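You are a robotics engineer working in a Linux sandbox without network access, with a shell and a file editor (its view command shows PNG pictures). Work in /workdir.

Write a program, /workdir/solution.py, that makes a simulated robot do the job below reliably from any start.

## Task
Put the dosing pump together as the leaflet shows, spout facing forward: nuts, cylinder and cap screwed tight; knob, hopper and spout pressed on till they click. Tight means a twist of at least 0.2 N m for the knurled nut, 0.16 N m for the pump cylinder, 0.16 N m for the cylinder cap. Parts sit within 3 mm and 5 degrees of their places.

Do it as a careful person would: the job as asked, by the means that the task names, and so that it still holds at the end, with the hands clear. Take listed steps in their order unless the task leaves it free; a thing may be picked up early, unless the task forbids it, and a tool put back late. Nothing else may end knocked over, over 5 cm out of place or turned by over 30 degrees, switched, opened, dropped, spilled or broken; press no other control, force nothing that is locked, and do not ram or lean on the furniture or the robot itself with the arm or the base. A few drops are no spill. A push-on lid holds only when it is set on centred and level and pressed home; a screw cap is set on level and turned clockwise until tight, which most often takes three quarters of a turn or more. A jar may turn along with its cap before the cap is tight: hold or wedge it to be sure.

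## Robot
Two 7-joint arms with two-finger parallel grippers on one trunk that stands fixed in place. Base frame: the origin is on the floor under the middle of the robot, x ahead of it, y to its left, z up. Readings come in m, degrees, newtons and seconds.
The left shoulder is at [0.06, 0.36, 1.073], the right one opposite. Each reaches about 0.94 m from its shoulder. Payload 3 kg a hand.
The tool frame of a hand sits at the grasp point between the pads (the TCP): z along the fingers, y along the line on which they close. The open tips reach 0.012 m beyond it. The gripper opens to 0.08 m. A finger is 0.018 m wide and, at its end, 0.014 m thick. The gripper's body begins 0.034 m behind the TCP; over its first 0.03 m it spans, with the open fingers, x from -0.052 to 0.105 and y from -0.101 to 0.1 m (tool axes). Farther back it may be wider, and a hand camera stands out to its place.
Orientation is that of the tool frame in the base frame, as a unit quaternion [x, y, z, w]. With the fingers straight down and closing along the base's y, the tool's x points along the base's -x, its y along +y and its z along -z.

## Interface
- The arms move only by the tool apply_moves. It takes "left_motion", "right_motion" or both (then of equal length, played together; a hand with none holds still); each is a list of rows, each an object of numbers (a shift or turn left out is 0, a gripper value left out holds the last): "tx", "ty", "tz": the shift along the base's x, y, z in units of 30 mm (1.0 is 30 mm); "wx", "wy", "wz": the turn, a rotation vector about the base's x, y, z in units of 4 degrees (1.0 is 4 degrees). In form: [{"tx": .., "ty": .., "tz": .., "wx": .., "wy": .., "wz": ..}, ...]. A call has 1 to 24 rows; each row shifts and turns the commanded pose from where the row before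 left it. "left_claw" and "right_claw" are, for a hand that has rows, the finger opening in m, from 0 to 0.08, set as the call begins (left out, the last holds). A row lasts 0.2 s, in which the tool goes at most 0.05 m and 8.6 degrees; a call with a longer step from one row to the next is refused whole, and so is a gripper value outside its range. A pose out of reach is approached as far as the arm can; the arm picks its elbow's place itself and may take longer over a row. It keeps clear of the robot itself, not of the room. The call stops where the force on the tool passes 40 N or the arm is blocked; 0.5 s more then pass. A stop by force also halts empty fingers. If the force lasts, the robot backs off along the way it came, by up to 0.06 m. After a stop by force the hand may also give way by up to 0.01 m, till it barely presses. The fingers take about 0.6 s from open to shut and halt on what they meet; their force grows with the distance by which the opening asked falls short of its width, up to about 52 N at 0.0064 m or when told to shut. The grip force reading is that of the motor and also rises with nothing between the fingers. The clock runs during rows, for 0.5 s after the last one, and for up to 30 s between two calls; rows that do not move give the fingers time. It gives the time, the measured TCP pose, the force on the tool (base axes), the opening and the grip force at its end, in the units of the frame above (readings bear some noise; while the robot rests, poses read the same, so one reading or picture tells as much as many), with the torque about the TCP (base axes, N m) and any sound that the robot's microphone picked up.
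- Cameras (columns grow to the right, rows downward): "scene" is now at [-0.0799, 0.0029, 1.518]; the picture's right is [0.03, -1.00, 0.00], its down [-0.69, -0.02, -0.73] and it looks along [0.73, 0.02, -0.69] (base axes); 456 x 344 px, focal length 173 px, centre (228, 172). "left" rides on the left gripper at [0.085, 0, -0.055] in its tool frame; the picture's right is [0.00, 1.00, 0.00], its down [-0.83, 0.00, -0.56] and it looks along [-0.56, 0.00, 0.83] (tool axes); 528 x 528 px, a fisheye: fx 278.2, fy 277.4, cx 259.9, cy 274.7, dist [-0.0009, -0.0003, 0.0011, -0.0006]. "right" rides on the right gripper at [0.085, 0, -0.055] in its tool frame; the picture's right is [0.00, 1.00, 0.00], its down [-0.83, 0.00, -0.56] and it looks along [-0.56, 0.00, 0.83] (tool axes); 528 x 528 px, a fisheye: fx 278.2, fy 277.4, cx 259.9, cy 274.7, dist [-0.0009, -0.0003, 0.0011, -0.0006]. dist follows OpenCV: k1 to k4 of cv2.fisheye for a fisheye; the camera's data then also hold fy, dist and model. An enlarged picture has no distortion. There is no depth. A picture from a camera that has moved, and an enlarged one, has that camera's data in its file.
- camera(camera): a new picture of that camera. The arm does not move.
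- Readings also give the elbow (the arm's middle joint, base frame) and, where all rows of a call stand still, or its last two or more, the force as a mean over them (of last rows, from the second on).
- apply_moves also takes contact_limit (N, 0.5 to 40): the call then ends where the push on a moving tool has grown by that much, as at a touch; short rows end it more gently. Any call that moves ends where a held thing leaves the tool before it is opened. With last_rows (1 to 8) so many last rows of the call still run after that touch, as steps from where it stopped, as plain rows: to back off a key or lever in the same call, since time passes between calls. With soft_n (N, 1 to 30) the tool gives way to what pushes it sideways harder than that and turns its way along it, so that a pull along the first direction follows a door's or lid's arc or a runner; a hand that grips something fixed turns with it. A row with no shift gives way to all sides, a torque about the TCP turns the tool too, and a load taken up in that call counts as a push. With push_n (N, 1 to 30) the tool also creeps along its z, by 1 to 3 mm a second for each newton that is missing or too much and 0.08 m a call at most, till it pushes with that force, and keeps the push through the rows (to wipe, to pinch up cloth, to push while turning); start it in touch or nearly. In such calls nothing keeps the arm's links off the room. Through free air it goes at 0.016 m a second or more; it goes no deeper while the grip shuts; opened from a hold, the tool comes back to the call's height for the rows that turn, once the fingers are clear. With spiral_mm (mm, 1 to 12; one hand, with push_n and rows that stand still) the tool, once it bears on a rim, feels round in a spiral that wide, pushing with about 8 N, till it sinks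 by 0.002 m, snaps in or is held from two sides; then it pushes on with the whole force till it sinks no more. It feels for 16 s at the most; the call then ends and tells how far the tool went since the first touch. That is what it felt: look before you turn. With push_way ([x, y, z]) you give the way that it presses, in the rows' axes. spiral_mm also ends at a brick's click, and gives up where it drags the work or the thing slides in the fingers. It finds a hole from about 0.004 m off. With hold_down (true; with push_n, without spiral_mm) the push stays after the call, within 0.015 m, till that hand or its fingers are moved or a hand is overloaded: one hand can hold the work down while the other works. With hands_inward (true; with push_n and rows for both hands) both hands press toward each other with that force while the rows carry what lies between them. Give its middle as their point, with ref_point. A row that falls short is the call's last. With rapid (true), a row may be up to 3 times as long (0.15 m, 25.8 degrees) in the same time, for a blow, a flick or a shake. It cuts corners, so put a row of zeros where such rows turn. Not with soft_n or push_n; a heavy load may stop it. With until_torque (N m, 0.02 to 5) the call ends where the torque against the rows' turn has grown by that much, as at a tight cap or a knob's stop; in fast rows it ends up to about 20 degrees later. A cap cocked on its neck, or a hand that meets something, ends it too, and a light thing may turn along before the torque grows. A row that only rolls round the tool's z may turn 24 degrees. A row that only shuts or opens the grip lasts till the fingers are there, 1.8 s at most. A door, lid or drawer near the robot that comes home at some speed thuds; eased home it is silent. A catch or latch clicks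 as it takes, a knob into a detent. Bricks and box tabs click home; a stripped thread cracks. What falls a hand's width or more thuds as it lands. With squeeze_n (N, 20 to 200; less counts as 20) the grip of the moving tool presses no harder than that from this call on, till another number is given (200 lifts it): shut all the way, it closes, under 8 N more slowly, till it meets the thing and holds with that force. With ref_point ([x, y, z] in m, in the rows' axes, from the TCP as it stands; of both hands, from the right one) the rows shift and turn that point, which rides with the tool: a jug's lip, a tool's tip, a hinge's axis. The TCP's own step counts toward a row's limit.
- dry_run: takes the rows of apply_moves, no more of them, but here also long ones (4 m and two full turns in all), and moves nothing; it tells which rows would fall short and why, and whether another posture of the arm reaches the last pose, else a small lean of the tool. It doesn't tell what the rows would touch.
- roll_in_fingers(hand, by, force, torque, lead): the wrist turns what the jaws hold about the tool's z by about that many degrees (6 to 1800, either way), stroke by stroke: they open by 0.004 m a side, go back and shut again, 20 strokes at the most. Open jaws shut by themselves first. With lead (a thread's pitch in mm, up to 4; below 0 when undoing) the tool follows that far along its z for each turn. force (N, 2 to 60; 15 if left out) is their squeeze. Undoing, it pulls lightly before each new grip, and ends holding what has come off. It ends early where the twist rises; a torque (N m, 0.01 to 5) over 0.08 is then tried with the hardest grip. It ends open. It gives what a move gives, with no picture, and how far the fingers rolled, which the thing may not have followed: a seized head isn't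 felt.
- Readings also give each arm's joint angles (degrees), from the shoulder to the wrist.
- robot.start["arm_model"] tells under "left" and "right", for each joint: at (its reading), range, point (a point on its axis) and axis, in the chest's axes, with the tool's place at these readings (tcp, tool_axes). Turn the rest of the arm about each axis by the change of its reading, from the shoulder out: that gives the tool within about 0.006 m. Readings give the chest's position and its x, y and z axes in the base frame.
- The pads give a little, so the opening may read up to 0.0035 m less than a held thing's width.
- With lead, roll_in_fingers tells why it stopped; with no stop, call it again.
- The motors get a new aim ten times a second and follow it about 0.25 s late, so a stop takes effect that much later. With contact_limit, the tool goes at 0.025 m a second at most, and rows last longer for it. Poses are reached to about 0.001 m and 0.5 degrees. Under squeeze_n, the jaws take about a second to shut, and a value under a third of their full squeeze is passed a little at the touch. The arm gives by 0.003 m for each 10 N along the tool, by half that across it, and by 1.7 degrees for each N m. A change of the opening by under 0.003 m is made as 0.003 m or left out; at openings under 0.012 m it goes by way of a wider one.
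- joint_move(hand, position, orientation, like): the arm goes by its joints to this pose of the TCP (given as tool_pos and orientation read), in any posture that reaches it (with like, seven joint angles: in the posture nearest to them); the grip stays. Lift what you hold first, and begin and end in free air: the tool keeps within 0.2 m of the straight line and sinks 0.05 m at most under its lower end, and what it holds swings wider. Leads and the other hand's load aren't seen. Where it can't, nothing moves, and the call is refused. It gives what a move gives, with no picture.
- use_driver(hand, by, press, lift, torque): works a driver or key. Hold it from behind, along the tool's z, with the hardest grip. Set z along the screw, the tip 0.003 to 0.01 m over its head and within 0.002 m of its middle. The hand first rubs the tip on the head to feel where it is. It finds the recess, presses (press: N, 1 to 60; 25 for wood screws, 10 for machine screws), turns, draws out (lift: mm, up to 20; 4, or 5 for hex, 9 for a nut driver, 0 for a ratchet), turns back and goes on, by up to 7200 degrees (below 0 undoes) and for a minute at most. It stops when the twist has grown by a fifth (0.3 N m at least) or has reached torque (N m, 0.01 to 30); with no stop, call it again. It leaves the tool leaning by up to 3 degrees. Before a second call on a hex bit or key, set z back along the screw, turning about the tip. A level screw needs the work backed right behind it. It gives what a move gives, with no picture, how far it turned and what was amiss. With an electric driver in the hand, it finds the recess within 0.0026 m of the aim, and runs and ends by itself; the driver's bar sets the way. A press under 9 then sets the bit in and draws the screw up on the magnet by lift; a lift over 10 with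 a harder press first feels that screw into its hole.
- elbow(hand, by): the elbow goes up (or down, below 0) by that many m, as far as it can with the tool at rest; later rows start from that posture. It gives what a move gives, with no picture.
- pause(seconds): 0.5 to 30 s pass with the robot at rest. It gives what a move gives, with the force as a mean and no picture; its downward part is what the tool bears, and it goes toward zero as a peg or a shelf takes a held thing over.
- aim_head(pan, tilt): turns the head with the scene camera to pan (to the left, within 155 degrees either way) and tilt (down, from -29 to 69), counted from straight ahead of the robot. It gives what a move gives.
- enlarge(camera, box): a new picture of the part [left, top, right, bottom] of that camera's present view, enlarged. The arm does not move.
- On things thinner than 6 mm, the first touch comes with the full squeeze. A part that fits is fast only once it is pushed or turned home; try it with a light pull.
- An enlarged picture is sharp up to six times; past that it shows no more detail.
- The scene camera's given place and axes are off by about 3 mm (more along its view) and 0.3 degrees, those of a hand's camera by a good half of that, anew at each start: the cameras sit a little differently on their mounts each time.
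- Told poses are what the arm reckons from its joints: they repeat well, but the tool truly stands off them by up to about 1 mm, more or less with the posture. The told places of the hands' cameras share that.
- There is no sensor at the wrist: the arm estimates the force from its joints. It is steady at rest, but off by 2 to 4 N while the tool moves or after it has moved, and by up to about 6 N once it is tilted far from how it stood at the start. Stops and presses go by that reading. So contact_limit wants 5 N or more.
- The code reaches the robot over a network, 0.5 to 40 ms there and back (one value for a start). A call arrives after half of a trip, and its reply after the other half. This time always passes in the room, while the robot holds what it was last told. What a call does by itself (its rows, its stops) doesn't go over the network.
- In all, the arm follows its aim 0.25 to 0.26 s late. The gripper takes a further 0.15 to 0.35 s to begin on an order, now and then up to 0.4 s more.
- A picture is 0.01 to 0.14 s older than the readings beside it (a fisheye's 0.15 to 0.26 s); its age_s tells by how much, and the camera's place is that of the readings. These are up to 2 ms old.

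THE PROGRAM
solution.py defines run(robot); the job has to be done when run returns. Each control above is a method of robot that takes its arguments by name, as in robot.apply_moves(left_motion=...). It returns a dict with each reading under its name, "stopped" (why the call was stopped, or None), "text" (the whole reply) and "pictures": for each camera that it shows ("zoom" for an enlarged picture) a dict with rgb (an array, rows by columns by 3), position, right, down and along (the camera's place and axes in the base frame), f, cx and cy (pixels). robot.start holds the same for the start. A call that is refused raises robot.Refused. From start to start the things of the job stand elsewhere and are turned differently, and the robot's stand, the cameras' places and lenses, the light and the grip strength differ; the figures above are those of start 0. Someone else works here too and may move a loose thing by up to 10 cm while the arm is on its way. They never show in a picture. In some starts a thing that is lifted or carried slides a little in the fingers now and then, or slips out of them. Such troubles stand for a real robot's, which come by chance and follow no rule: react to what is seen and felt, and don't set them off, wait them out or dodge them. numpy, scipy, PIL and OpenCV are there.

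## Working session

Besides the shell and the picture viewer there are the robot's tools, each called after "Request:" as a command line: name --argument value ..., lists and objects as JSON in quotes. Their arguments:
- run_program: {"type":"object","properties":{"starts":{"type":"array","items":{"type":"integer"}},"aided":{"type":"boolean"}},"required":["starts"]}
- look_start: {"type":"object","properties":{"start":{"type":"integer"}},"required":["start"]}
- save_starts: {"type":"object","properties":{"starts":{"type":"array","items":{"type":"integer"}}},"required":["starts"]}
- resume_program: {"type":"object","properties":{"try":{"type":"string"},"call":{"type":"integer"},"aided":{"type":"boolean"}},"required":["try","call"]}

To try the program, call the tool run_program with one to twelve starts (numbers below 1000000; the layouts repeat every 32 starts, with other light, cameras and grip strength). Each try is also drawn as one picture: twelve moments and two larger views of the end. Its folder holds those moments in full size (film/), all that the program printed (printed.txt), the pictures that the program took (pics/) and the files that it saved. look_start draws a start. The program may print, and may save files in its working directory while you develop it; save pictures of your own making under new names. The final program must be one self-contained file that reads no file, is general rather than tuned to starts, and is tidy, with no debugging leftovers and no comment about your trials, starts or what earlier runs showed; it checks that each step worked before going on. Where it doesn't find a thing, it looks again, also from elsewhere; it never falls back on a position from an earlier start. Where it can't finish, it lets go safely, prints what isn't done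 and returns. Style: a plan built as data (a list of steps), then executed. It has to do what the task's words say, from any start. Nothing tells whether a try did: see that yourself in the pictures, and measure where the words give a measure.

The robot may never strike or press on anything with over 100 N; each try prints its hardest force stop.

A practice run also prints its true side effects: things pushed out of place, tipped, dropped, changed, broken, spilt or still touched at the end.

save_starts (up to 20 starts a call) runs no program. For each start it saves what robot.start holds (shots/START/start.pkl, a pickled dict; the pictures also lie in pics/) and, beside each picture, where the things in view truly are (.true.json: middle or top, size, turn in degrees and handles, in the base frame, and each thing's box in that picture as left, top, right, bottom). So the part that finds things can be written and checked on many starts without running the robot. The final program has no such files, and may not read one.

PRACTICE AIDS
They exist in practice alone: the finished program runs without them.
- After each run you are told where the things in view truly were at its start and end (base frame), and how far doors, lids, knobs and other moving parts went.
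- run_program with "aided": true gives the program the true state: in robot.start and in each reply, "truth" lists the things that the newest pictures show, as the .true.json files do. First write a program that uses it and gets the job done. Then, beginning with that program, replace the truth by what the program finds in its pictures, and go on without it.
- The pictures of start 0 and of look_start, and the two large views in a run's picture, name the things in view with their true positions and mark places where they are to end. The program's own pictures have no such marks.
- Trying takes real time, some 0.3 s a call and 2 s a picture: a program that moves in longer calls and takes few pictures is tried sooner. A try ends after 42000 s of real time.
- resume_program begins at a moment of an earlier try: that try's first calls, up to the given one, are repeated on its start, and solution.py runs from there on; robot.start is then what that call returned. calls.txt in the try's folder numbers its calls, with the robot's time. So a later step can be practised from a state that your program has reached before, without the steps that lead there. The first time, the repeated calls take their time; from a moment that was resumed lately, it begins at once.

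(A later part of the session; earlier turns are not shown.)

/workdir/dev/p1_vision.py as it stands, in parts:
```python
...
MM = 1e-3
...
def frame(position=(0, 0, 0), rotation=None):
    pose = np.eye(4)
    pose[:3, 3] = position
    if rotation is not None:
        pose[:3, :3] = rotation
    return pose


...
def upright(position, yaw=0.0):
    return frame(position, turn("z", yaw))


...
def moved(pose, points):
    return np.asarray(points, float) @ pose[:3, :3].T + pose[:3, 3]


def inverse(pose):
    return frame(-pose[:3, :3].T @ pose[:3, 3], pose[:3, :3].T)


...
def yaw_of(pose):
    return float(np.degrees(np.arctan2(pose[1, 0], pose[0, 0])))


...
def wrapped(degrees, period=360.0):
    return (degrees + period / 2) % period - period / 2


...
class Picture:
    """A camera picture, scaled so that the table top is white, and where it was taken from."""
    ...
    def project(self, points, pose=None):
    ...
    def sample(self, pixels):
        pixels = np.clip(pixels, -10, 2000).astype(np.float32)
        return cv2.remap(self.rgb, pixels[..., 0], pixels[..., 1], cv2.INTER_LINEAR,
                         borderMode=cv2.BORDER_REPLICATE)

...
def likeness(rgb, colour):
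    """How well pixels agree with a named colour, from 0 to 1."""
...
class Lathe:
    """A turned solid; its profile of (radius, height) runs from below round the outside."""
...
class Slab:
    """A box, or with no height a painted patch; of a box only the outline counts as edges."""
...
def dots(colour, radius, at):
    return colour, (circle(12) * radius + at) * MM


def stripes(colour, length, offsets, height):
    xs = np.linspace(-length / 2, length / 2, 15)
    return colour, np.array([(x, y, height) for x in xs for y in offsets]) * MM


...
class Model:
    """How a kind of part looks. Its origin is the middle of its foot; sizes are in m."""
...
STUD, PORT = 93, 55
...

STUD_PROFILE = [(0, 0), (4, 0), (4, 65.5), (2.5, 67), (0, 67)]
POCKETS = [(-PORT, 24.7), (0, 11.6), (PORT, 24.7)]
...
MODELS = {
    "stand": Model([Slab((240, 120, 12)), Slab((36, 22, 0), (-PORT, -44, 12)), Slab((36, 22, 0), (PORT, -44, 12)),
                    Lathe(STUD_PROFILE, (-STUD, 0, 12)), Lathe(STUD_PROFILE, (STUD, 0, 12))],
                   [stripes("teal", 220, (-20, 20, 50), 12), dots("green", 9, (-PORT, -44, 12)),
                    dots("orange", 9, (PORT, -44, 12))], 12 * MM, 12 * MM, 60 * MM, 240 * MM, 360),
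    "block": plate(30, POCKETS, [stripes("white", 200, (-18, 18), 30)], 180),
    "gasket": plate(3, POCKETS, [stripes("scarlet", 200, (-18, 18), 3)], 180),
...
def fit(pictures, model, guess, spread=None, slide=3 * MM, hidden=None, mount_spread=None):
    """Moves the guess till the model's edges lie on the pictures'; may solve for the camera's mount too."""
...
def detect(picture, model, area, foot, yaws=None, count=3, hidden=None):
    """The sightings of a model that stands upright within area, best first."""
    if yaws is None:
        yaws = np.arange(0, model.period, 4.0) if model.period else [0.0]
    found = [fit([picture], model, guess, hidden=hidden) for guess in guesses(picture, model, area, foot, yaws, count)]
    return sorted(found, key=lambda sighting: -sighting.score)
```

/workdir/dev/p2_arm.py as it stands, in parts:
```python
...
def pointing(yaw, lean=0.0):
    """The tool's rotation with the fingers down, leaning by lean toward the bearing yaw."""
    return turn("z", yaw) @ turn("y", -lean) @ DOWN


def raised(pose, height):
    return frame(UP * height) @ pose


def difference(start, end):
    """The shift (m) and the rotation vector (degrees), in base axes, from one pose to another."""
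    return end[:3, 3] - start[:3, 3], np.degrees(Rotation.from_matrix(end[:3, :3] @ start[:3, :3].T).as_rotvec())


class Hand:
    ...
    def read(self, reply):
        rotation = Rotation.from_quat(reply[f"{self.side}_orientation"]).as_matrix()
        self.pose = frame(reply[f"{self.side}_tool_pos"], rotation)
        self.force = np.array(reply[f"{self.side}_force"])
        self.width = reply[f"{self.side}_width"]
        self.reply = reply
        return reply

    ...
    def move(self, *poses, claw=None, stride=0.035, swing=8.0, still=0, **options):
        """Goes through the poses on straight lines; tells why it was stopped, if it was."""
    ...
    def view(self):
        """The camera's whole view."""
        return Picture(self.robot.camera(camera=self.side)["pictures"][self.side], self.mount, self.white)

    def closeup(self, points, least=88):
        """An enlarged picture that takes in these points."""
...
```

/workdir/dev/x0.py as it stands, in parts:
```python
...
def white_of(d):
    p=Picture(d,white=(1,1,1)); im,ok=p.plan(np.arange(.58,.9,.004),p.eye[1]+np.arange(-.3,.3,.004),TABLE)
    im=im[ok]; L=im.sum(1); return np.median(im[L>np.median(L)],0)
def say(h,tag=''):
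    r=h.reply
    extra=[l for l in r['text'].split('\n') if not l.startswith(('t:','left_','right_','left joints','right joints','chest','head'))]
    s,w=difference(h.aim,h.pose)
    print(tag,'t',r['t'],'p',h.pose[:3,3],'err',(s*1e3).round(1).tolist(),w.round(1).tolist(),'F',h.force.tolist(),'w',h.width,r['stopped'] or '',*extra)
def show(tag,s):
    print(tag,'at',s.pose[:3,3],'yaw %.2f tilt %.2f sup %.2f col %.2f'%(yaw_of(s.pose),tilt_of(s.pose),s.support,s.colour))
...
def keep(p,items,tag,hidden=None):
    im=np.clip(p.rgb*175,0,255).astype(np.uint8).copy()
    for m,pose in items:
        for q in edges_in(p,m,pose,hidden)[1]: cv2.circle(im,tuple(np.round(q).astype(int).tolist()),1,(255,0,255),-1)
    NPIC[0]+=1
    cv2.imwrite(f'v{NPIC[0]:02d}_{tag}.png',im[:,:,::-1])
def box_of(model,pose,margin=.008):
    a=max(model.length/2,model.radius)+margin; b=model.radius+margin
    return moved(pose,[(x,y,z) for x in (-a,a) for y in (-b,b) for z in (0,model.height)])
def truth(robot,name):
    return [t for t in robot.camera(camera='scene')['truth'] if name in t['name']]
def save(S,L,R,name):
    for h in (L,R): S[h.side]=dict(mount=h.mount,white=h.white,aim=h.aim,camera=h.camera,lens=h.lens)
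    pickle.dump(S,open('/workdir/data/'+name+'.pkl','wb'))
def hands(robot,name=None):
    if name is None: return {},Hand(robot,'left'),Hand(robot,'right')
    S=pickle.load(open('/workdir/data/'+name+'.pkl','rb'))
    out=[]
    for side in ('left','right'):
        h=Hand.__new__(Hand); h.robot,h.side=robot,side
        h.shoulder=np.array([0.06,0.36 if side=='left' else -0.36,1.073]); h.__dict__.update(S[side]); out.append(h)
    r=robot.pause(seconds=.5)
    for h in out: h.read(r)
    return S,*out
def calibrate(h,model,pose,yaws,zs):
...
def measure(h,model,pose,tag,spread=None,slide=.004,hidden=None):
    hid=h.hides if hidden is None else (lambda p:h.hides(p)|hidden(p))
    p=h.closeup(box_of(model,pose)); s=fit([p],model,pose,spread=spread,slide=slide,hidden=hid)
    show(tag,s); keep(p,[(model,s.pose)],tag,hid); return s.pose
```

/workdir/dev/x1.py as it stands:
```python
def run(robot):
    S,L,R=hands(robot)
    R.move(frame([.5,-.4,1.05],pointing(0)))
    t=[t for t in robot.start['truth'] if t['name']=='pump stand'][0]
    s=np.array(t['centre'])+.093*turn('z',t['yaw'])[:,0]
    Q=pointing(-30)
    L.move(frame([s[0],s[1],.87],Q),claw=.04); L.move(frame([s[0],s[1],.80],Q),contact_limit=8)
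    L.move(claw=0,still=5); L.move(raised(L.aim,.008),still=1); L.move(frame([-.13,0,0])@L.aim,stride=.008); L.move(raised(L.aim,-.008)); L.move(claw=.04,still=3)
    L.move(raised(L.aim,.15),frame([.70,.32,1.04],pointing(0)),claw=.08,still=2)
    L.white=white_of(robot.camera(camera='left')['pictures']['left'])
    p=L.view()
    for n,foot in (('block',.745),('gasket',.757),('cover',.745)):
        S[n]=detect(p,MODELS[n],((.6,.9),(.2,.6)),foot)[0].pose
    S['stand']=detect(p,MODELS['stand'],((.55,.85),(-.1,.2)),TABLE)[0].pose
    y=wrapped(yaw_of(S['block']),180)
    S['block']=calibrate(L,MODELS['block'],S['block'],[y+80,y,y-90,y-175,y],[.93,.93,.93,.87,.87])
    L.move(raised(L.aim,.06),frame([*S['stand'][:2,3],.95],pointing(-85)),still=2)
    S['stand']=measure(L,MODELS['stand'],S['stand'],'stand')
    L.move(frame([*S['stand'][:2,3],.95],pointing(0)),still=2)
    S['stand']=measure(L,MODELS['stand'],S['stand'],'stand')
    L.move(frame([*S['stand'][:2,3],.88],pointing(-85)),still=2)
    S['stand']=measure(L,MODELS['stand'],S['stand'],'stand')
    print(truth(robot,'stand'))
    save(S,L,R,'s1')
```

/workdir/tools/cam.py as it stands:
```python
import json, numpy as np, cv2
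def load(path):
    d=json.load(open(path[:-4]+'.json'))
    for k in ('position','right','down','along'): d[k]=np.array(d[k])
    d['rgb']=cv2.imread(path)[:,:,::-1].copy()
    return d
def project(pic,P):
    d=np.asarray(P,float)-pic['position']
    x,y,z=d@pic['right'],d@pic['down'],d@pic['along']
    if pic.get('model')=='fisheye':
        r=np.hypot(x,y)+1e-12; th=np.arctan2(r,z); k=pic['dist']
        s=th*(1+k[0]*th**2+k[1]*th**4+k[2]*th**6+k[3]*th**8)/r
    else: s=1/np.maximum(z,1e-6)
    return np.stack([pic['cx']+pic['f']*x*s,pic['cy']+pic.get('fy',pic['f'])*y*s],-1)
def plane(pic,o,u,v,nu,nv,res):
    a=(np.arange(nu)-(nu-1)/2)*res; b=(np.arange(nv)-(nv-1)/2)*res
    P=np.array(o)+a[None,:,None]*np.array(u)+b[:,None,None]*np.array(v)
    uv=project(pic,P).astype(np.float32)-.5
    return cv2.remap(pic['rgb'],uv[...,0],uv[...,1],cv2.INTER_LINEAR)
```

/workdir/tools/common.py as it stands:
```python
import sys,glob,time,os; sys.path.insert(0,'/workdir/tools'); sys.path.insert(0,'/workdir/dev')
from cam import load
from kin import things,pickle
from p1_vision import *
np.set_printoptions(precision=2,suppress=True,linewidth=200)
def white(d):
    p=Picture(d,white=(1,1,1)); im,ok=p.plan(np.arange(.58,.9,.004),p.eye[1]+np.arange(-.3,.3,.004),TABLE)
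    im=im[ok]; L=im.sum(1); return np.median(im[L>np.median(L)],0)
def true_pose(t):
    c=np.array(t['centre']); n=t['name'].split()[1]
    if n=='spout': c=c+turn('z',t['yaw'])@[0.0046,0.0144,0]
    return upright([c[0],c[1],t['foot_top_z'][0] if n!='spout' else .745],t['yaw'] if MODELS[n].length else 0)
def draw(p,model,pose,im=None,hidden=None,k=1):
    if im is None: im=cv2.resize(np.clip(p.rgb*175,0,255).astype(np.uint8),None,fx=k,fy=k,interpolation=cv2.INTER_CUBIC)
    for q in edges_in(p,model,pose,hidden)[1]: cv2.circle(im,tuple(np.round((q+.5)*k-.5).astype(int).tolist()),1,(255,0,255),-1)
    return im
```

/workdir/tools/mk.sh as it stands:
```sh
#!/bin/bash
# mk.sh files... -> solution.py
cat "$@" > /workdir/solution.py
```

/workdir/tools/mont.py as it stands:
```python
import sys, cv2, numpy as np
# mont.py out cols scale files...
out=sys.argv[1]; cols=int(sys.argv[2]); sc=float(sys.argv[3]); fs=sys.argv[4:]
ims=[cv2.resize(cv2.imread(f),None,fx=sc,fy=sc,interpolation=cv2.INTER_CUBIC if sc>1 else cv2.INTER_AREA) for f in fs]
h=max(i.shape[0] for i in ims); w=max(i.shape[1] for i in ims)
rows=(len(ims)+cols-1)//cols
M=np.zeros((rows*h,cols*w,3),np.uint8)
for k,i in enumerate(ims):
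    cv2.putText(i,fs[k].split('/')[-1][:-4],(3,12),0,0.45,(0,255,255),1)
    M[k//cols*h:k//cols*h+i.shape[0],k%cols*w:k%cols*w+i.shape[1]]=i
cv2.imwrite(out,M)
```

Request:
run_program --starts '[0]' --aided true

```text
start 0: the program crashed; ended at 53 s after 28 calls; force stops 0; side effects: none; picture: runs/010_start0/film.png
truly, at the start (base frame, m): pump stand middle [0.694, 0.069, 0.78], turned 60.0 degrees; valve block middle [0.712, 0.459, 0.76], turned 16.0 degrees; pump gasket middle [0.734, 0.382, 0.758], turned 16.0 degrees; valve cover middle [0.757, 0.304, 0.755], turned 16.0 degrees; valve seat middle [0.71, -0.204, 0.757], turned -82.0 degrees; valve ball middle [0.645, -0.212, 0.753], turned -82.0 degrees; valve seat middle [0.72, -0.279, 0.757], turned -82.0 degrees; valve ball middle [0.655, -0.288, 0.753], turned -82.0 degrees; pump piston middle [0.851, -0.261, 0.795], turned -82.0 degrees; knurled nut middle [0.665, -0.363, 0.754], turned -82.0 degrees; knurled nut middle [0.73, -0.354, 0.754], turned -82.0 degrees; pump cylinder middle [0.841, -0.186, 0.783], turned -82.0 degrees; cylinder cap middle [0.775, -0.195, 0.753], turned -82.0 degrees; piston knob middle [0.785, -0.27, 0.756], turned -82.0 degrees; pump hopper middle [0.861, -0.337, 0.791], turned -82.0 degrees; pump spout middle [0.793, -0.361, 0.767], turned 8.0 degrees
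truly, at the end (base frame, m): pump stand middle [0.655, 0.062, 0.78], turned 75.0 degrees; valve block middle [0.712, 0.459, 0.76], turned 16.0 degrees; pump gasket middle [0.734, 0.382, 0.758], turned 16.0 degrees; valve cover middle [0.757, 0.304, 0.755], turned 16.0 degrees; valve seat middle [0.71, -0.204, 0.757], turned -82.0 degrees; valve ball middle [0.645, -0.212, 0.753], turned -82.0 degrees; valve seat middle [0.72, -0.279, 0.757], turned -82.0 degrees; valve ball middle [0.655, -0.288, 0.753], turned -82.0 degrees; pump piston middle [0.851, -0.261, 0.795], turned -82.0 degrees; knurled nut middle [0.665, -0.363, 0.754], turned -82.0 degrees; knurled nut middle [0.73, -0.354, 0.754], turned -82.0 degrees; pump cylinder middle [0.841, -0.186, 0.783], turned -82.0 degrees; cylinder cap middle [0.775, -0.195, 0.753], turned -82.0 degrees; piston knob middle [0.785, -0.27, 0.756], turned -82.0 degrees; pump hopper middle [0.861, -0.337, 0.791], turned -82.0 degrees; pump spout middle [0.793, -0.361, 0.767], turned 8.0 degrees
cal at [0.7127 0.4597 0.7451] yaw 16.21 tilt 0.03 sup 0.84 col 1.00
 mount [ 0.0001 -0.0015 -0.0009  0.0613  0.0772  0.0445]
stand at [0.656  0.0617 0.7405] yaw 75.53 tilt 0.00 sup 0.51 col 0.96
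stand at [0.6555 0.0622 0.7403] yaw 75.22 tilt 0.01 sup 0.65 col 1.00
stand at [0.6559 0.062  0.7407] yaw 75.50 tilt 0.01 sup 0.68 col 0.92
[{'name': 'pump stand', 'centre': [0.655, 0.062, 0.78], 'size': [0.24, 0.12, 0.079], 'yaw': 75.0, 'tilt': 0, 'foot_top_z': [0.74, 0.819]}]
Traceback (most recent call last):
  File "solution.py", line 663, in run
    save(S,L,R,'s1')
    ~~~~^^^^^^^^^^^^
  File "solution.py", line 616, in save
    pickle.dump(S,open('/workdir/data/'+name+'.pkl','wb'))
    ~~~~~~~~~~~^^^^^^^^^^^^^^^^^^^^^^^^^^^^^^^^^^^^^^^^^^^
_pickle.PicklingError: Can't pickle <class '<run_path>.Picture'>: import of module '<run_path>' failed
```

```bash
cd /workdir && cat runs/010_start0/calls.txt | head -12; python3 - <<'E'
import re
s=open('/workdir/dev/x0.py').read()
s=s.replace("camera=h.camera,lens=h.lens)","camera=h.camera,lens=h.lens.__dict__)")
s=s.replace("h.__dict__.update(S[side]); out.append(h)","h.__dict__.update(S[side]); h.lens=Picture.__new__(Picture); h.lens.__dict__.update(S[side]['lens']); out.append(h)")
open('/workdir/dev/x0.py','w').write(s)
s=open('/workdir/dev/x1.py').read()
s=s.replace("L.move(claw=0,still=5); L.move(raised(L.aim,.008),still=1); L.move(frame([-.13,0,0])@L.aim,stride=.008); L.move(raised(L.aim,-.008)); L.move(claw=.04,still=3)",
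"say(L); L.move(claw=0,still=5); say(L); L.move(raised(L.aim,.008),still=1); say(L); L.move(frame([-.13,0,0])@L.aim,stride=.008); say(L); L.move(raised(L.aim,-.008)); say(L); L.move(claw=.04,still=3)")
open('/workdir/dev/x1.py','w').write(s)
E
tools/mk.sh dev/p1_vision.py dev/p2_arm.py dev/x0.py dev/x1.py
```

```text
1 1.6 s apply_moves
2 3.7 s apply_moves
3 7.0 s apply_moves
4 9.0 s apply_moves
5 9.9 s apply_moves
6 12.8 s apply_moves
7 13.5 s apply_moves
8 15.3 s apply_moves
9 18.4 s apply_moves
10 18.4 s camera
11 18.4 s camera
12 26.9 s apply_moves
```

Request:
run_program --starts '[0]' --aided true

```text
start 0: the program ran to its end; ended at 55 s after 28 calls; force stops 0; side effects: none; picture: runs/011_start0/film.png
truly, at the start (base frame, m): pump stand middle [0.694, 0.069, 0.78], turned 60.0 degrees; valve block middle [0.712, 0.459, 0.76], turned 16.0 degrees; pump gasket middle [0.734, 0.382, 0.758], turned 16.0 degrees; valve cover middle [0.757, 0.304, 0.755], turned 16.0 degrees; valve seat middle [0.71, -0.204, 0.757], turned -82.0 degrees; valve ball middle [0.645, -0.212, 0.753], turned -82.0 degrees; valve seat middle [0.72, -0.279, 0.757], turned -82.0 degrees; valve ball middle [0.655, -0.288, 0.753], turned -82.0 degrees; pump piston middle [0.851, -0.261, 0.795], turned -82.0 degrees; knurled nut middle [0.665, -0.363, 0.754], turned -82.0 degrees; knurled nut middle [0.73, -0.354, 0.754], turned -82.0 degrees; pump cylinder middle [0.841, -0.186, 0.783], turned -82.0 degrees; cylinder cap middle [0.775, -0.195, 0.753], turned -82.0 degrees; piston knob middle [0.785, -0.27, 0.756], turned -82.0 degrees; pump hopper middle [0.861, -0.337, 0.791], turned -82.0 degrees; pump spout middle [0.793, -0.361, 0.767], turned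 8.0 degrees
truly, at the end (base frame, m): pump stand middle [0.616, 0.058, 0.78], turned 93.0 degrees; valve block middle [0.712, 0.459, 0.76], turned 16.0 degrees; pump gasket middle [0.734, 0.382, 0.758], turned 16.0 degrees; valve cover middle [0.757, 0.304, 0.755], turned 16.0 degrees; valve seat middle [0.71, -0.204, 0.757], turned -82.0 degrees; valve ball middle [0.645, -0.212, 0.753], turned -82.0 degrees; valve seat middle [0.72, -0.279, 0.757], turned -82.0 degrees; valve ball middle [0.655, -0.288, 0.753], turned -82.0 degrees; pump piston middle [0.851, -0.261, 0.795], turned -82.0 degrees; knurled nut middle [0.665, -0.363, 0.754], turned -82.0 degrees; knurled nut middle [0.73, -0.354, 0.754], turned -82.0 degrees; pump cylinder middle [0.841, -0.186, 0.783], turned -82.0 degrees; cylinder cap middle [0.775, -0.195, 0.753], turned -82.0 degrees; piston knob middle [0.785, -0.27, 0.756], turned -82.0 degrees; pump hopper middle [0.861, -0.337, 0.791], turned -82.0 degrees; pump spout middle [0.793, -0.361, 0.767], turned 8.0 degrees
 t 7.0 p [0.7407 0.1501 0.8006] err [0.2, 0.6, 0.6] [0.1, -0.1, -0.3] F [-0.1, 0.0, -0.2] w 0.04 
 t 9.2 p [0.7405 0.1498 0.8003] err [0.0, 0.3, 0.3] [0.0, 0.0, -0.3] F [0.5, -0.5, -0.5] w 0.008 
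 t 10.1 p [0.7392 0.1502 0.8014] err [-1.3, 0.7, -6.6] [0.3, -0.1, -0.1] F [1.0, -0.9, -15.3] w 0.008 
 t 14.0 p [0.6111 0.1487 0.8075] err [0.6, -0.8, -0.5] [1.0, -0.5, -0.3] F [2.1, -4.2, -17.6] w 0.008 
 t 14.8 p [0.6112 0.1505 0.8021] err [0.7, 1.0, 2.1] [-0.3, -0.6, -0.4] F [-1.5, 2.8, -11.0] w 0.008 
cal at [0.7126 0.4598 0.7452] yaw 16.20 tilt 0.04 sup 0.90 col 1.00
 mount [ 0.0002 -0.0013 -0.001   0.1433  0.0524  0.0354]
stand at [0.6176 0.0573 0.7399] yaw 93.22 tilt 0.01 sup 0.57 col 0.99
stand at [0.6175 0.0582 0.7403] yaw 92.99 tilt 0.01 sup 0.60 col 1.00
stand at [0.6173 0.0579 0.7405] yaw 93.22 tilt 0.02 sup 0.67 col 0.86
[{'name': 'pump stand', 'centre': [0.616, 0.058, 0.78], 'size': [0.24, 0.12, 0.079], 'yaw': 93.0, 'tilt': 0, 'foot_top_z': [0.74, 0.819]}]
```

```bash
cd /workdir && cat > solution.py <<'E'
def run(robot):
    print(robot.start['text'])
E
```

```text
(no output)
```

Request:
resume_program --try "010_start0" --call 6

```text
start 0: the program ran to its end; ended at 13 s after 0 calls; force stops 0; side effects: none; picture: runs/012_start0/film.png
truly, at the start (base frame, m): pump stand middle [0.694, 0.069, 0.78], turned 60.0 degrees; valve block middle [0.712, 0.459, 0.76], turned 16.0 degrees; pump gasket middle [0.734, 0.382, 0.758], turned 16.0 degrees; valve cover middle [0.757, 0.304, 0.755], turned 16.0 degrees; valve seat middle [0.71, -0.204, 0.757], turned -82.0 degrees; valve ball middle [0.645, -0.212, 0.753], turned -82.0 degrees; valve seat middle [0.72, -0.279, 0.757], turned -82.0 degrees; valve ball middle [0.655, -0.288, 0.753], turned -82.0 degrees; pump piston middle [0.851, -0.261, 0.795], turned -82.0 degrees; knurled nut middle [0.665, -0.363, 0.754], turned -82.0 degrees; knurled nut middle [0.73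, -0.354, 0.754], turned -82.0 degrees; pump cylinder middle [0.841, -0.186, 0.783], turned -82.0 degrees; cylinder cap middle [0.775, -0.195, 0.753], turned -82.0 degrees; piston knob middle [0.785, -0.27, 0.756], turned -82.0 degrees; pump hopper middle [0.861, -0.337, 0.791], turned -82.0 degrees; pump spout middle [0.793, -0.361, 0.767], turned 8.0 degrees
truly, at the end (base frame, m): pump stand middle [0.655, 0.062, 0.78], turned 75.0 degrees; valve block middle [0.712, 0.459, 0.76], turned 16.0 degrees; pump gasket middle [0.734, 0.382, 0.758], turned 16.0 degrees; valve cover middle [0.757, 0.304, 0.755], turned 16.0 degrees; valve seat middle [0.71, -0.204, 0.757], turned -82.0 degrees; valve ball middle [0.645, -0.212, 0.753], turned -82.0 degrees; valve seat middle [0.72, -0.279, 0.757], turned -82.0 degrees; valve ball middle [0.655, -0.288, 0.753], turned -82.0 degrees; pump piston middle [0.851, -0.261, 0.795], turned -82.0 degrees; knurled nut middle [0.665, -0.363, 0.754], turned -82.0 degrees; knurled nut middle [0.73, -0.354, 0.754], turned -82.0 degrees; pump cylinder middle [0.841, -0.186, 0.783], turned -82.0 degrees; cylinder cap middle [0.775, -0.195, 0.753], turned -82.0 degrees; piston knob middle [0.785, -0.27, 0.756], turned -82.0 degrees; pump hopper middle [0.861, -0.337, 0.791], turned -82.0 degrees; pump spout middle [0.793, -0.361, 0.767], turned 8.0 degrees
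t: 12.8
left_tool_pos: [0.65, 0.1494, 0.8098]
left_orientation: [0.259, 0.966, 0.001, 0.004]
left_force: [-0.2, -1.3, -0.2]
left_wrist_torque: [0.39, 0.19, 0.03]
left_width: 0.0
left_finger_force: 39.8
left_joint angles: [15.0, 35.3, 4.8, 109.9, -5.0, 34.6, -7.1]
left_elbow: [0.2989, 0.289, 1.2838]
right_tool_pos: [0.4998, -0.4002, 1.0495]
right_orientation: [0.0, 1.0, 0.0, 0.001]
right_force: [0.2, 0.2, 0.2]
right_wrist_torque: [0.11, -0.18, -0.2]
right_width: 0.08
right_finger_force: 0.0
right_joint angles: [-1.0, -16.9, -4.0, 140.3, -1.4, 56.5, -4.1]
right_elbow: [0.047, -0.3658, 1.3989]
left joints allow a turn about the tool's z of: [230.0, -160.0]
chest position: [-0.0001, -0.0002, 1.0731]
chest axes: [[1.0, 0.0, -0.0001], [0.0, 1.0, 0.0002], [0.0001, -0.0002, 1.0]]
head pan, tilt: [1.9, 43.3]
stopped in row 13 (left hand): the held thing left the tool; the commanded pose is now the measured one
```

```bash
cd /workdir && cat >> dev/x0.py <<'E'
def inhand(h,model,grip,tag):
    pose=h.pose@grip
    sp=np.array([.003,.0005,.003,.3,3,.5]) if model.length else np.array([.002,.002,.002,2,2,1e-3])
    pose=measure(h,model,pose,tag,spread=sp,slide=.002)
    g=inverse(h.pose)@pose; s,w=difference(grip,g); print('   grip change',(s*1e3).round(1),w.round(1)); return g
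def align(h,goal,tag=''):
    h.move(goal,stride=.01,still=1)
    for i in range(2):
        s,w=difference(h.pose,goal)
        if np.hypot(*s[:2])<.0004: break
        h.move(frame([s[0],s[1],0])@h.aim,still=1)
    s,w=difference(goal,h.pose); print(tag,'aligned',(s*1e3).round(1),w.round(1))
def pick(h,pose,z,yaw,opening,squeeze=30,lean=0):
    g=frame([*pose[:2,3],z],pointing(yaw,lean))
    h.move(raised(g,.03),claw=opening); h.move(g,contact_limit=8); say(h,'down')
    h.move(claw=0,still=2,squeeze_n=squeeze); say(h,'shut')
    grip=inverse(h.pose)@pose
    return grip
E
cat > dev/x2.py <<'E'
def run(robot):
    S,L,R=hands(robot,'s1')
    m=MODELS['block']; b=S['block']; y=wrapped(yaw_of(b),180); b=upright(b[:3,3],y)
    L.move(raised(L.aim,.06),frame([*b[:2,3],.93],pointing(y)),claw=.075)
    grip=pick(L,b,.765,y,.075,40)
    L.move(raised(L.aim,.11),still=2); say(L,'up')
    grip=inhand(L,m,grip,'held')
    st=S['stand']; ty=yaw_of(st)-180
    goal=upright([*st[:2,3],.752],ty)
    L.move(raised(goal,.09)@inverse(grip),still=2); say(L,'over')
    grip=inhand(L,m,grip,'held')
    align(L,raised(goal,.072)@inverse(grip))
    L.view()
    L.move(raised(L.aim,-.015),contact_limit=7,stride=.003); say(L,'enter')
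    L.move(raised(L.aim,-.065),contact_limit=10,stride=.005); say(L,'down'); print((L.pose@grip)[:3,3])
    L.move(claw=.075,still=3); say(L,'open')
    L.move(raised(L.aim,.11),still=2)
    S['block']=measure(L,m,goal,'placed',spread=np.array([.003,.003,.003,1,1,2]))
    print(truth(robot,'block'))
    L.move(frame([.6,.4,1.0],pointing(0)))
    R.white=white_of(robot.camera(camera='right')['pictures']['right'])
    R.move(frame([*st[:2,3],1.0],pointing(0)))
    S['blockR']=calibrate(R,m,goal,[-60,20,90,180,90,-60],[.93,.93,.93,.93,.87,.87])
    R.move(frame([.72,-.2,1.0],pointing(0)),still=2)
    R.white=white_of(robot.camera(camera='right')['pictures']['right'])
    save(S,L,R,'s2')
E
tools/mk.sh dev/p1_vision.py dev/p2_arm.py dev/x0.py dev/x2.py
```

```text
(no output)
```

Request:
resume_program --try "011_start0" --call 28 --aided true

```text
start 0: the program ran to its end; ended at 109 s after 36 calls; force stops 0; side effects: none; picture: runs/013_start0/film.png
truly, at the start (base frame, m): pump stand middle [0.694, 0.069, 0.78], turned 60.0 degrees; valve block middle [0.712, 0.459, 0.76], turned 16.0 degrees; pump gasket middle [0.734, 0.382, 0.758], turned 16.0 degrees; valve cover middle [0.757, 0.304, 0.755], turned 16.0 degrees; valve seat middle [0.71, -0.204, 0.757], turned -82.0 degrees; valve ball middle [0.645, -0.212, 0.753], turned -82.0 degrees; valve seat middle [0.72, -0.279, 0.757], turned -82.0 degrees; valve ball middle [0.655, -0.288, 0.753], turned -82.0 degrees; pump piston middle [0.851, -0.261, 0.795], turned -82.0 degrees; knurled nut middle [0.665, -0.363, 0.754], turned -82.0 degrees; knurled nut middle [0.73, -0.354, 0.754], turned -82.0 degrees; pump cylinder middle [0.841, -0.186, 0.783], turned -82.0 degrees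; cylinder cap middle [0.775, -0.195, 0.753], turned -82.0 degrees; piston knob middle [0.785, -0.27, 0.756], turned -82.0 degrees; pump hopper middle [0.861, -0.337, 0.791], turned -82.0 degrees; pump spout middle [0.793, -0.361, 0.767], turned 8.0 degrees
truly, at the end (base frame, m): pump stand middle [0.617, 0.058, 0.78], turned 93.0 degrees; valve block middle [0.617, 0.059, 0.769], turned -87.0 degrees; pump gasket middle [0.734, 0.382, 0.758], turned 16.0 degrees; valve cover middle [0.757, 0.304, 0.755], turned 16.0 degrees; valve seat middle [0.71, -0.204, 0.757], turned -82.0 degrees; valve ball middle [0.645, -0.212, 0.753], turned -82.0 degrees; valve seat middle [0.72, -0.279, 0.757], turned -82.0 degrees; valve ball middle [0.655, -0.288, 0.753], turned -82.0 degrees; pump piston middle [0.851, -0.261, 0.795], turned -82.0 degrees; knurled nut middle [0.665, -0.363, 0.754], turned -82.0 degrees; knurled nut middle [0.73, -0.354, 0.754], turned -82.0 degrees; pump cylinder middle [0.841, -0.186, 0.783], turned -82.0 degrees; cylinder cap middle [0.775, -0.195, 0.753], turned -82.0 degrees; piston knob middle [0.785, -0.27, 0.756], turned -82.0 degrees; pump hopper middle [0.861, -0.337, 0.791], turned -82.0 degrees; pump spout middle [0.793, -0.361, 0.767], turned 8.0 degrees
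down t 62.8 p [0.714  0.4605 0.7643] err [1.4, 0.7, -0.7] [0.3, 0.0, -0.2] F [-0.9, -1.0, 0.8] w 0.075 
shut t 64.8 p [0.714  0.4608 0.7644] err [1.4, 1.0, -0.6] [-0.0, 0.1, -0.1] F [-1.2, -1.6, 1.4] w 0.048 
up t 66.5 p [0.7137 0.4606 0.873 ] err [1.1, 0.8, -2.0] [0.1, 0.1, -0.1] F [0.7, -2.7, -3.9] w 0.048 
held at [0.7119 0.4604 0.8535] yaw 16.26 tilt 0.12 sup 0.86 col 0.71
   grip change [0.1 0.8 0.3] [ 0.1 -0.1 -0.1]
over t 70.1 p [0.6191 0.0561 0.86  ] err [2.0, 0.0, -1.5] [-0.2, -0.1, 0.2] F [0.6, -1.6, -4.4] w 0.048 
held at [0.6192 0.0589 0.8406] yaw -86.68 tilt 0.30 sup 0.83 col 0.57
   grip change [ 1.  -0.1 -0.1] [-0.1 -0.   0.1]
 aligned [-0.2  0.9 -1.2] [-0.2 -0.2  0.1]
enter t 75.0 p [0.6171 0.0556 0.8269] err [2.0, 0.6, -1.5] [-0.2, -0.2, 0.1] F [0.1, 0.1, -3.0] w 0.048 
down t 76.3 p [0.6178 0.0563 0.8195] err [0.0, 0.0, 0.0] [0.0, 0.0, 0.0] F [0.6, 1.0, -2.8] w 0.048 stopped in row 4 (left hand): the force on the tool changed by as much as was asked; the commanded pose now lies on the row's line, as far along as the tool got stopped in row 4 (left hand): the force on the tool changed by as much as was asked; the commanded pose now lies on the row's line, as far along as the tool got
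[0.6177 0.059  0.8   ]
open t 77.8 p [0.6175 0.0554 0.8205] err [-0.3, -0.9, 1.0] [0.6, -0.4, 0.1] F [0.7, -1.6, -0.3] w 0.075 
placed at [0.618  0.0591 0.7545] yaw -86.96 tilt 0.21 sup 0.87 col 1.00
[{'name': 'valve block', 'centre': [0.617, 0.059, 0.769], 'size': [0.216, 0.048, 0.03], 'yaw': -87.0, 'tilt': 0, 'foot_top_z': [0.754, 0.784]}]
cal at [0.6178 0.0602 0.752 ] yaw -86.91 tilt 0.07 sup 0.83 col 1.00
 mount [-0.0001 -0.0012  0.0008 -0.1804  0.1286  0.0912]
```

```bash
cd /workdir && sed -n '28,50p' runs/013_start0/calls.txt | tr '\n' ';'; ls runs/013_start0; python3 tools/mont.py /tmp/m.png 2 1 runs/013_start0/v01* runs/013_start0/v02* runs/013_start0/v03* runs/013_start0/pics/*_left.png | head; ls runs/013_start0/pics | head -40
```

```text
28 55.0 s camera;29 56.1 s pause;30 59.6 s apply_moves;31 61.1 s apply_moves;32 62.8 s apply_moves;33 64.8 s apply_moves;34 66.5 s apply_moves;35 66.5 s enlarge;36 70.1 s apply_moves;37 70.1 s enlarge;38 71.4 s apply_moves;39 72.3 s apply_moves;40 73.2 s apply_moves;41 73.2 s camera;42 75.0 s apply_moves;43 76.3 s apply_moves;44 77.8 s apply_moves;45 79.5 s apply_moves;46 79.5 s enlarge;47 79.7 s camera;48 82.4 s apply_moves;49 82.4 s camera;50 85.8 s apply_moves;calls.txt
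film
film.png
pics
printed.txt
solution.py
v01_held.png
v02_held.png
v03_placed.png
v04_cal.png
036_scene.json
036_scene.png
045_zoom.json
045_zoom.png
047_zoom.json
047_zoom.png
052_left.json
052_left.png
058_zoom.json
058_zoom.png
059_scene.json
059_scene.png
061_right.json
061_right.png
065_zoom.json
065_zoom.png
068_zoom.json
068_zoom.png
070_zoom.json
070_zoom.png
073_zoom.json
073_zoom.png
075_zoom.json
075_zoom.png
078_zoom.json
078_zoom.png
080_right.json
080_right.png
```

View /tmp/m.png

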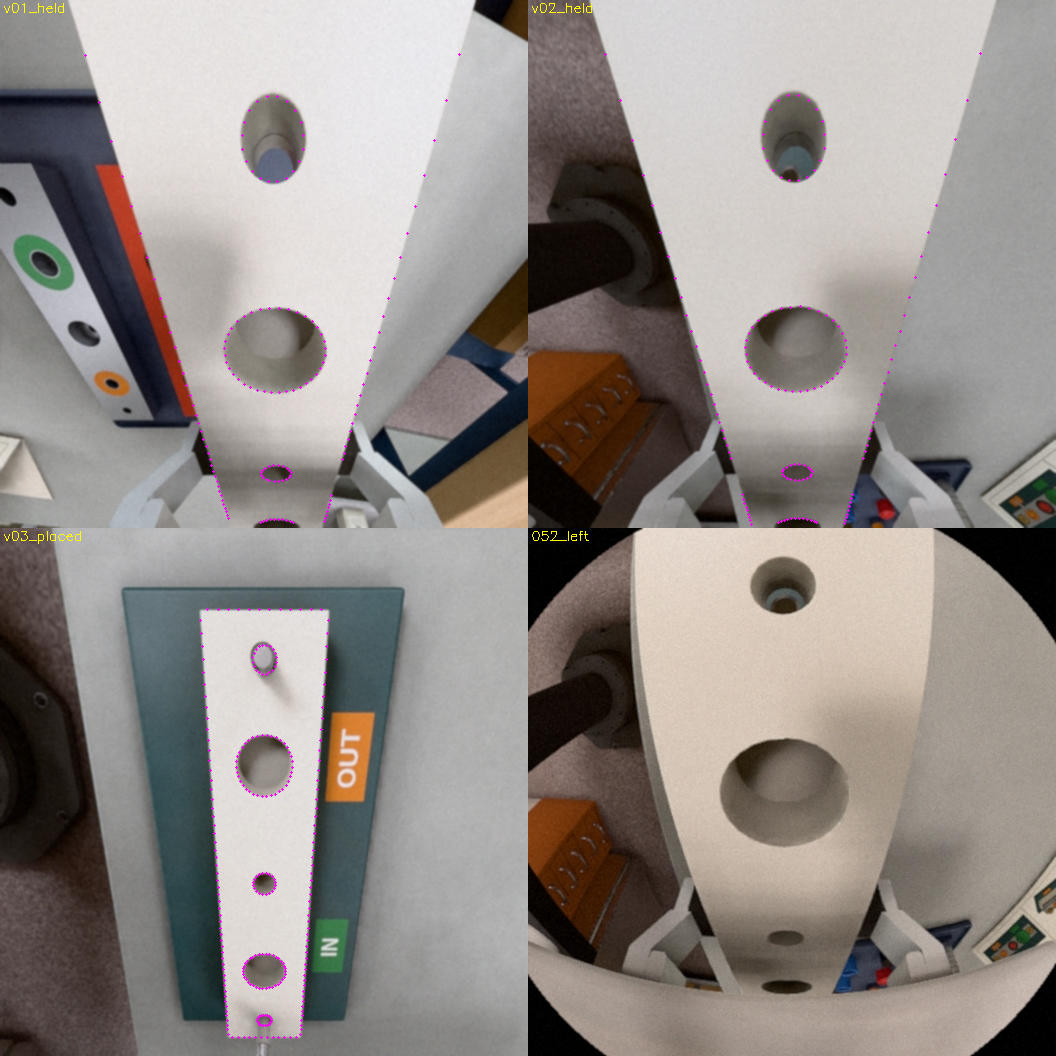

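```bash
cd /workdir && cat > dev/x3.py <<'E'
def run(robot):
    S,L,R=hands(robot,'s1'); L.aim=L.pose.copy(); say(L)
    for i in range(14):
        L.move(raised(L.aim,-.004),stride=.004,still=2); print(L.pose[:3,3],L.force,L.reply['left_wrist_torque'],L.reply['stopped'])
        if L.force[2]>15: break
E
tools/mk.sh dev/p1_vision.py dev/p2_arm.py dev/x0.py dev/x3.py; python3 - <<'E'
import sys; sys.path.insert(0,'/workdir/tools')
from common import *
import cv2
a=cv2.imread('/workdir/runs/013_start0/pics/045_zoom.png')[80:200,215:335]; b=cv2.imread('/workdir/runs/013_start0/pics/047_zoom.png')[80:200,205:325]
cv2.imwrite('/tmp/m.png',cv2.resize(np.hstack([a,b]),None,fx=3,fy=3,interpolation=cv2.INTER_CUBIC))
E
```

```text
(no output)
```

Request:
resume_program --try "013_start0" --call 42

```text
start 0: the program ran to its end; ended at 95 s after 15 calls; force stops 0; side effects: pump block is still touched; picture: runs/014_start0/film.png
truly, at the start (base frame, m): pump stand middle [0.694, 0.069, 0.78], turned 60.0 degrees; valve block middle [0.712, 0.459, 0.76], turned 16.0 degrees; pump gasket middle [0.734, 0.382, 0.758], turned 16.0 degrees; valve cover middle [0.757, 0.304, 0.755], turned 16.0 degrees; valve seat middle [0.71, -0.204, 0.757], turned -82.0 degrees; valve ball middle [0.645, -0.212, 0.753], turned -82.0 degrees; valve seat middle [0.72, -0.279, 0.757], turned -82.0 degrees; valve ball middle [0.655, -0.288, 0.753], turned -82.0 degrees; pump piston middle [0.851, -0.261, 0.795], turned -82.0 degrees; knurled nut middle [0.665, -0.363, 0.754], turned -82.0 degrees; knurled nut middle [0.73, -0.354, 0.754], turned -82.0 degrees; pump cylinder middle [0.841, -0.186, 0.783], turned -82.0 degrees; cylinder cap middle [0.775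, -0.195, 0.753], turned -82.0 degrees; piston knob middle [0.785, -0.27, 0.756], turned -82.0 degrees; pump hopper middle [0.861, -0.337, 0.791], turned -82.0 degrees; pump spout middle [0.793, -0.361, 0.767], turned 8.0 degrees
truly, at the end (base frame, m): pump stand middle [0.617, 0.058, 0.78], turned 93.0 degrees; valve block middle [0.617, 0.058, 0.769], turned -87.0 degrees; pump gasket middle [0.734, 0.382, 0.758], turned 16.0 degrees; valve cover middle [0.757, 0.304, 0.755], turned 16.0 degrees; valve seat middle [0.71, -0.204, 0.757], turned -82.0 degrees; valve ball middle [0.645, -0.212, 0.753], turned -82.0 degrees; valve seat middle [0.72, -0.279, 0.757], turned -82.0 degrees; valve ball middle [0.655, -0.288, 0.753], turned -82.0 degrees; pump piston middle [0.851, -0.261, 0.795], turned -82.0 degrees; knurled nut middle [0.665, -0.363, 0.754], turned -82.0 degrees; knurled nut middle [0.73, -0.354, 0.754], turned -82.0 degrees; pump cylinder middle [0.841, -0.186, 0.783], turned -82.0 degrees; cylinder cap middle [0.775, -0.195, 0.753], turned -82.0 degrees; piston knob middle [0.785, -0.27, 0.756], turned -82.0 degrees; pump hopper middle [0.861, -0.337, 0.791], turned -82.0 degrees; pump spout middle [0.793, -0.361, 0.767], turned 8.0 degrees
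 t 76.0 p [0.6175 0.0558 0.8272] err [0.0, 0.0, 0.0] [0.0, 0.0, 0.0] F [-0.4, 0.2, -3.2] w 0.048 
[0.6176 0.0551 0.825 ] [-0.8 -0.1  1.3] [-0.22, 0.24, 0.23] None
[0.6175 0.0561 0.8215] [-1.3  2.8  3.8] [-0.13, 0.35, 0.2] None
[0.617  0.0557 0.8142] [ 0.   0.3 -3.8] [0.41, 0.42, 0.43] None
[0.6166 0.0557 0.8109] [-0.5  1.1 -3.5] [0.4, 0.22, 0.37] None
[0.6173 0.0557 0.8069] [-0.2  1.7 -2.6] [0.42, 0.24, 0.22] None
[0.6172 0.0557 0.8035] [ 0.6  2.1 -2.4] [0.39, 0.39, 0.24] None
[0.6174 0.0555 0.799 ] [ 0.3  1.9 -3. ] [0.45, 0.37, 0.25] None
[0.6173 0.0556 0.795 ] [-0.2  1.9 -2.1] [0.43, 0.34, 0.11] None
[0.6174 0.0558 0.7918] [ 0.7 -1.8 -0.7] [0.6, 0.33, 0.26] None
[0.617  0.0555 0.7869] [ 0.6 -2.4 -2.4] [0.54, 0.31, 0.21] None
[0.6172 0.0555 0.7832] [ 0.5 -2.9 -3.8] [0.49, 0.27, 0.16] None
[0.6171 0.0555 0.7787] [ 0.2 -3.2 -3.7] [0.54, 0.23, 0.14] None
[0.6171 0.0555 0.7767] [ 0.5 -3.3  1.2] [0.92, 0.46, 0.31] None
[0.6173 0.055  0.7732] [-1.4 -0.9  2.9] [0.67, 0.08, 0.3] None
```

View /tmp/m.png

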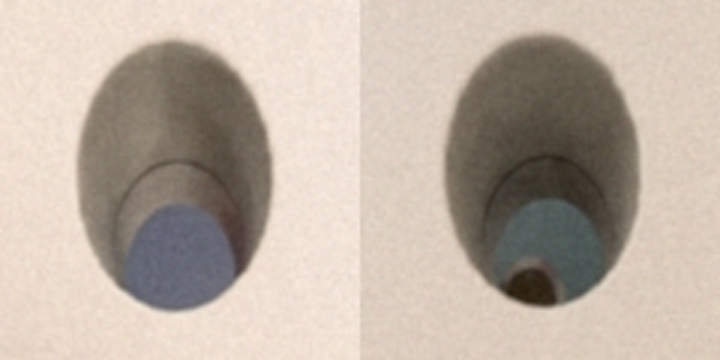

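```bash
cd /workdir && python3 - <<'E'
s=open('dev/p1_vision.py').read()
s=s.replace("STUD_PROFILE = [(0, 0), (4, 0), (4, 65.5), (2.5, 67), (0, 67)]","STUD_PROFILE = [(0, 0), (4, 0), (4, 63.5), (2.5, 65), (0, 65)]")
a=s.index('    "stand": Model('); b=s.index('    "block": plate')
s=s[:a]+'''    "stand": Model([Slab((240, 120, 14)), Slab((36, 20, 0), (-PORT, -44, 14)), Slab((36, 20, 0), (PORT, -44, 14)),
                    Lathe(STUD_PROFILE, (-STUD, 0, 14)), Lathe(STUD_PROFILE, (STUD, 0, 14))],
                   [stripes("teal", 220, (-20, 20, 50), 14), dots("green", 9, (-PORT, -44, 14)),
                    dots("orange", 9, (PORT, -44, 14))], 14 * MM, 14 * MM, 60 * MM, 240 * MM, 360),
'''+s[b:]
open('dev/p1_vision.py','w').write(s)
E
python3 - <<'E'
import sys; sys.path.insert(0,'/workdir/tools')
from common import *
import cam
S=pickle.load(open('/workdir/data/s1.pkl','rb'))
fs=sorted(glob.glob('/workdir/runs/011_start0/pics/*zoom.png'))[-3:]
out=[]
for f in fs[1:2]:
    d=load(f); p=Picture(d,S['left']['mount'],S['left']['white'])
    s=fit([p],MODELS['stand'],S['stand'],spread=np.array([.003,.003,.0003,.05,.05,2]))
    print(s.pose[:3,3]*1000,yaw_of(s.pose),s.support)
    xs=np.arange(-.13,.13,.0004); ys=np.arange(-.07,.07,.0004)
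    g=np.stack(np.broadcast_arrays(xs[None,:],ys[:,None],.014),-1)
    im=np.clip(p.sample(p.project(moved(s.pose,g)))*175,0,255).astype(np.uint8)
    for x in range(-120,121,10): cv2.line(im,(int((x+130)/.4),0),(int((x+130)/.4),8 if x%50 else 16),(255,0,0))
    for y in range(-60,61,10): cv2.line(im,(0,int((y+70)/.4)),(8,int((y+70)/.4)),(255,0,0))
    for nm in ('green','orange'):
        m=likeness(p.sample(p.project(moved(s.pose,g))),nm)>.5
        n,l,st,c=cv2.connectedComponentsWithStats(m.astype(np.uint8)); k=1+np.argmax(st[1:,4]); print(nm,st[k,0]*.4-130,(st[k,0]+st[k,2])*.4-130,st[k,1]*.4-70,(st[k,1]+st[k,3])*.4-70)
    out.append(im)
cv2.imwrite('/tmp/m.png',np.vstack(out)[:,:,::-1])
E
cat > dev/x4.py <<'E'
def find(h,name,near,r=.025,foot=.745):
    m=MODELS[name]; p=h.closeup(box_of(m,upright([near[0],near[1],foot]),.025))
    s=detect(p,m,((near[0]-r,near[0]+r),(near[1]-r,near[1]+r)),foot,hidden=h.hides,count=2)[0]
    show(name,s); keep(p,[(m,s.pose)],name,h.hides); return s.pose
def run(robot):
    S,L,R=hands(robot,'s2')
    m=MODELS['block']; b=upright([*S['blockR'][:2,3],.754],yaw_of(S['blockR'])+180)
    b=S['blockR']=calibrate(R,m,b,[-60,20,90,180,90,-60],[.93,.93,.93,.93,.87,.87])
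    for near,u in (((.71,-.204),-.055),((.72,-.279),.055)):
        R.move(raised(R.aim,.05),frame([*near,.86],pointing(0)),still=2,claw=.045)
        p=find(R,'seat',near)
        grip=pick(R,p,.770,0,.045)
        goal=b@frame([u,0,.030])
        R.move(raised(R.aim,.1),raised(goal,.045)@turn_to(0,b)@inverse(grip),still=2); say(R,'over')
        grip=inhand(R,MODELS['seat'],grip,'held')
        b2=measure(R,m,b,'blk')
        goal=upright((b2@frame([u,0,.030]))[:3,3])
        align(R,raised(goal,.003)@inverse(grip))
        R.move(raised(R.aim,-.014),contact_limit=10,stride=.004); say(R,'enter'); print((R.pose@grip)[:3,3])
        R.move(claw=.035,still=3); say(R)
        R.move(raised(R.aim,.05),still=2)
        measure(R,MODELS['seat'],raised(goal,-.02),'in',spread=np.array([.0003,.0003,.005,.1,.1,.001]))
    for near,u in (((.645,-.212),-.055),((.655,-.288),.055)):
        R.move(raised(R.aim,.05),frame([*near,.86],pointing(0)),still=2,claw=.035)
        p=find(R,'ball',near)
        grip=pick(R,p,.7635,0,.035,20)
        goal=upright((b@frame([u,0,.033]))[:3,3])
        R.move(raised(R.aim,.1),raised(goal,.045)@inverse(grip),still=2); say(R,'over')
        R.closeup(box_of(MODELS['ball'],R.pose@grip))
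        align(R,raised(goal,.003)@inverse(grip))
        R.move(raised(R.aim,-.006),contact_limit=10,stride=.004); say(R,'enter'); print((R.pose@grip)[:3,3])
        R.move(claw=.035,still=3); say(R)
        R.move(raised(R.aim,.05),still=2)
        R.closeup(box_of(MODELS['seat'],raised(goal,-.02)))
    R.move(raised(R.aim,.05),frame([.6,-.3,1.0],pointing(0)))
    save(S,L,R,'s3')
def turn_to(yaw,b): return upright([0,0,0],yaw-yaw_of(b))
E
tools/mk.sh dev/p1_vision.py dev/p2_arm.py dev/x0.py dev/x4.py
```

```text
[617.36  58.04 738.99] 93.07442425105468 0.5925145490311056
green -75.6 -34.39999999999999 -54.4 -32.4
orange 34.400000000000006 76.80000000000001 -54.8 -32.0
```

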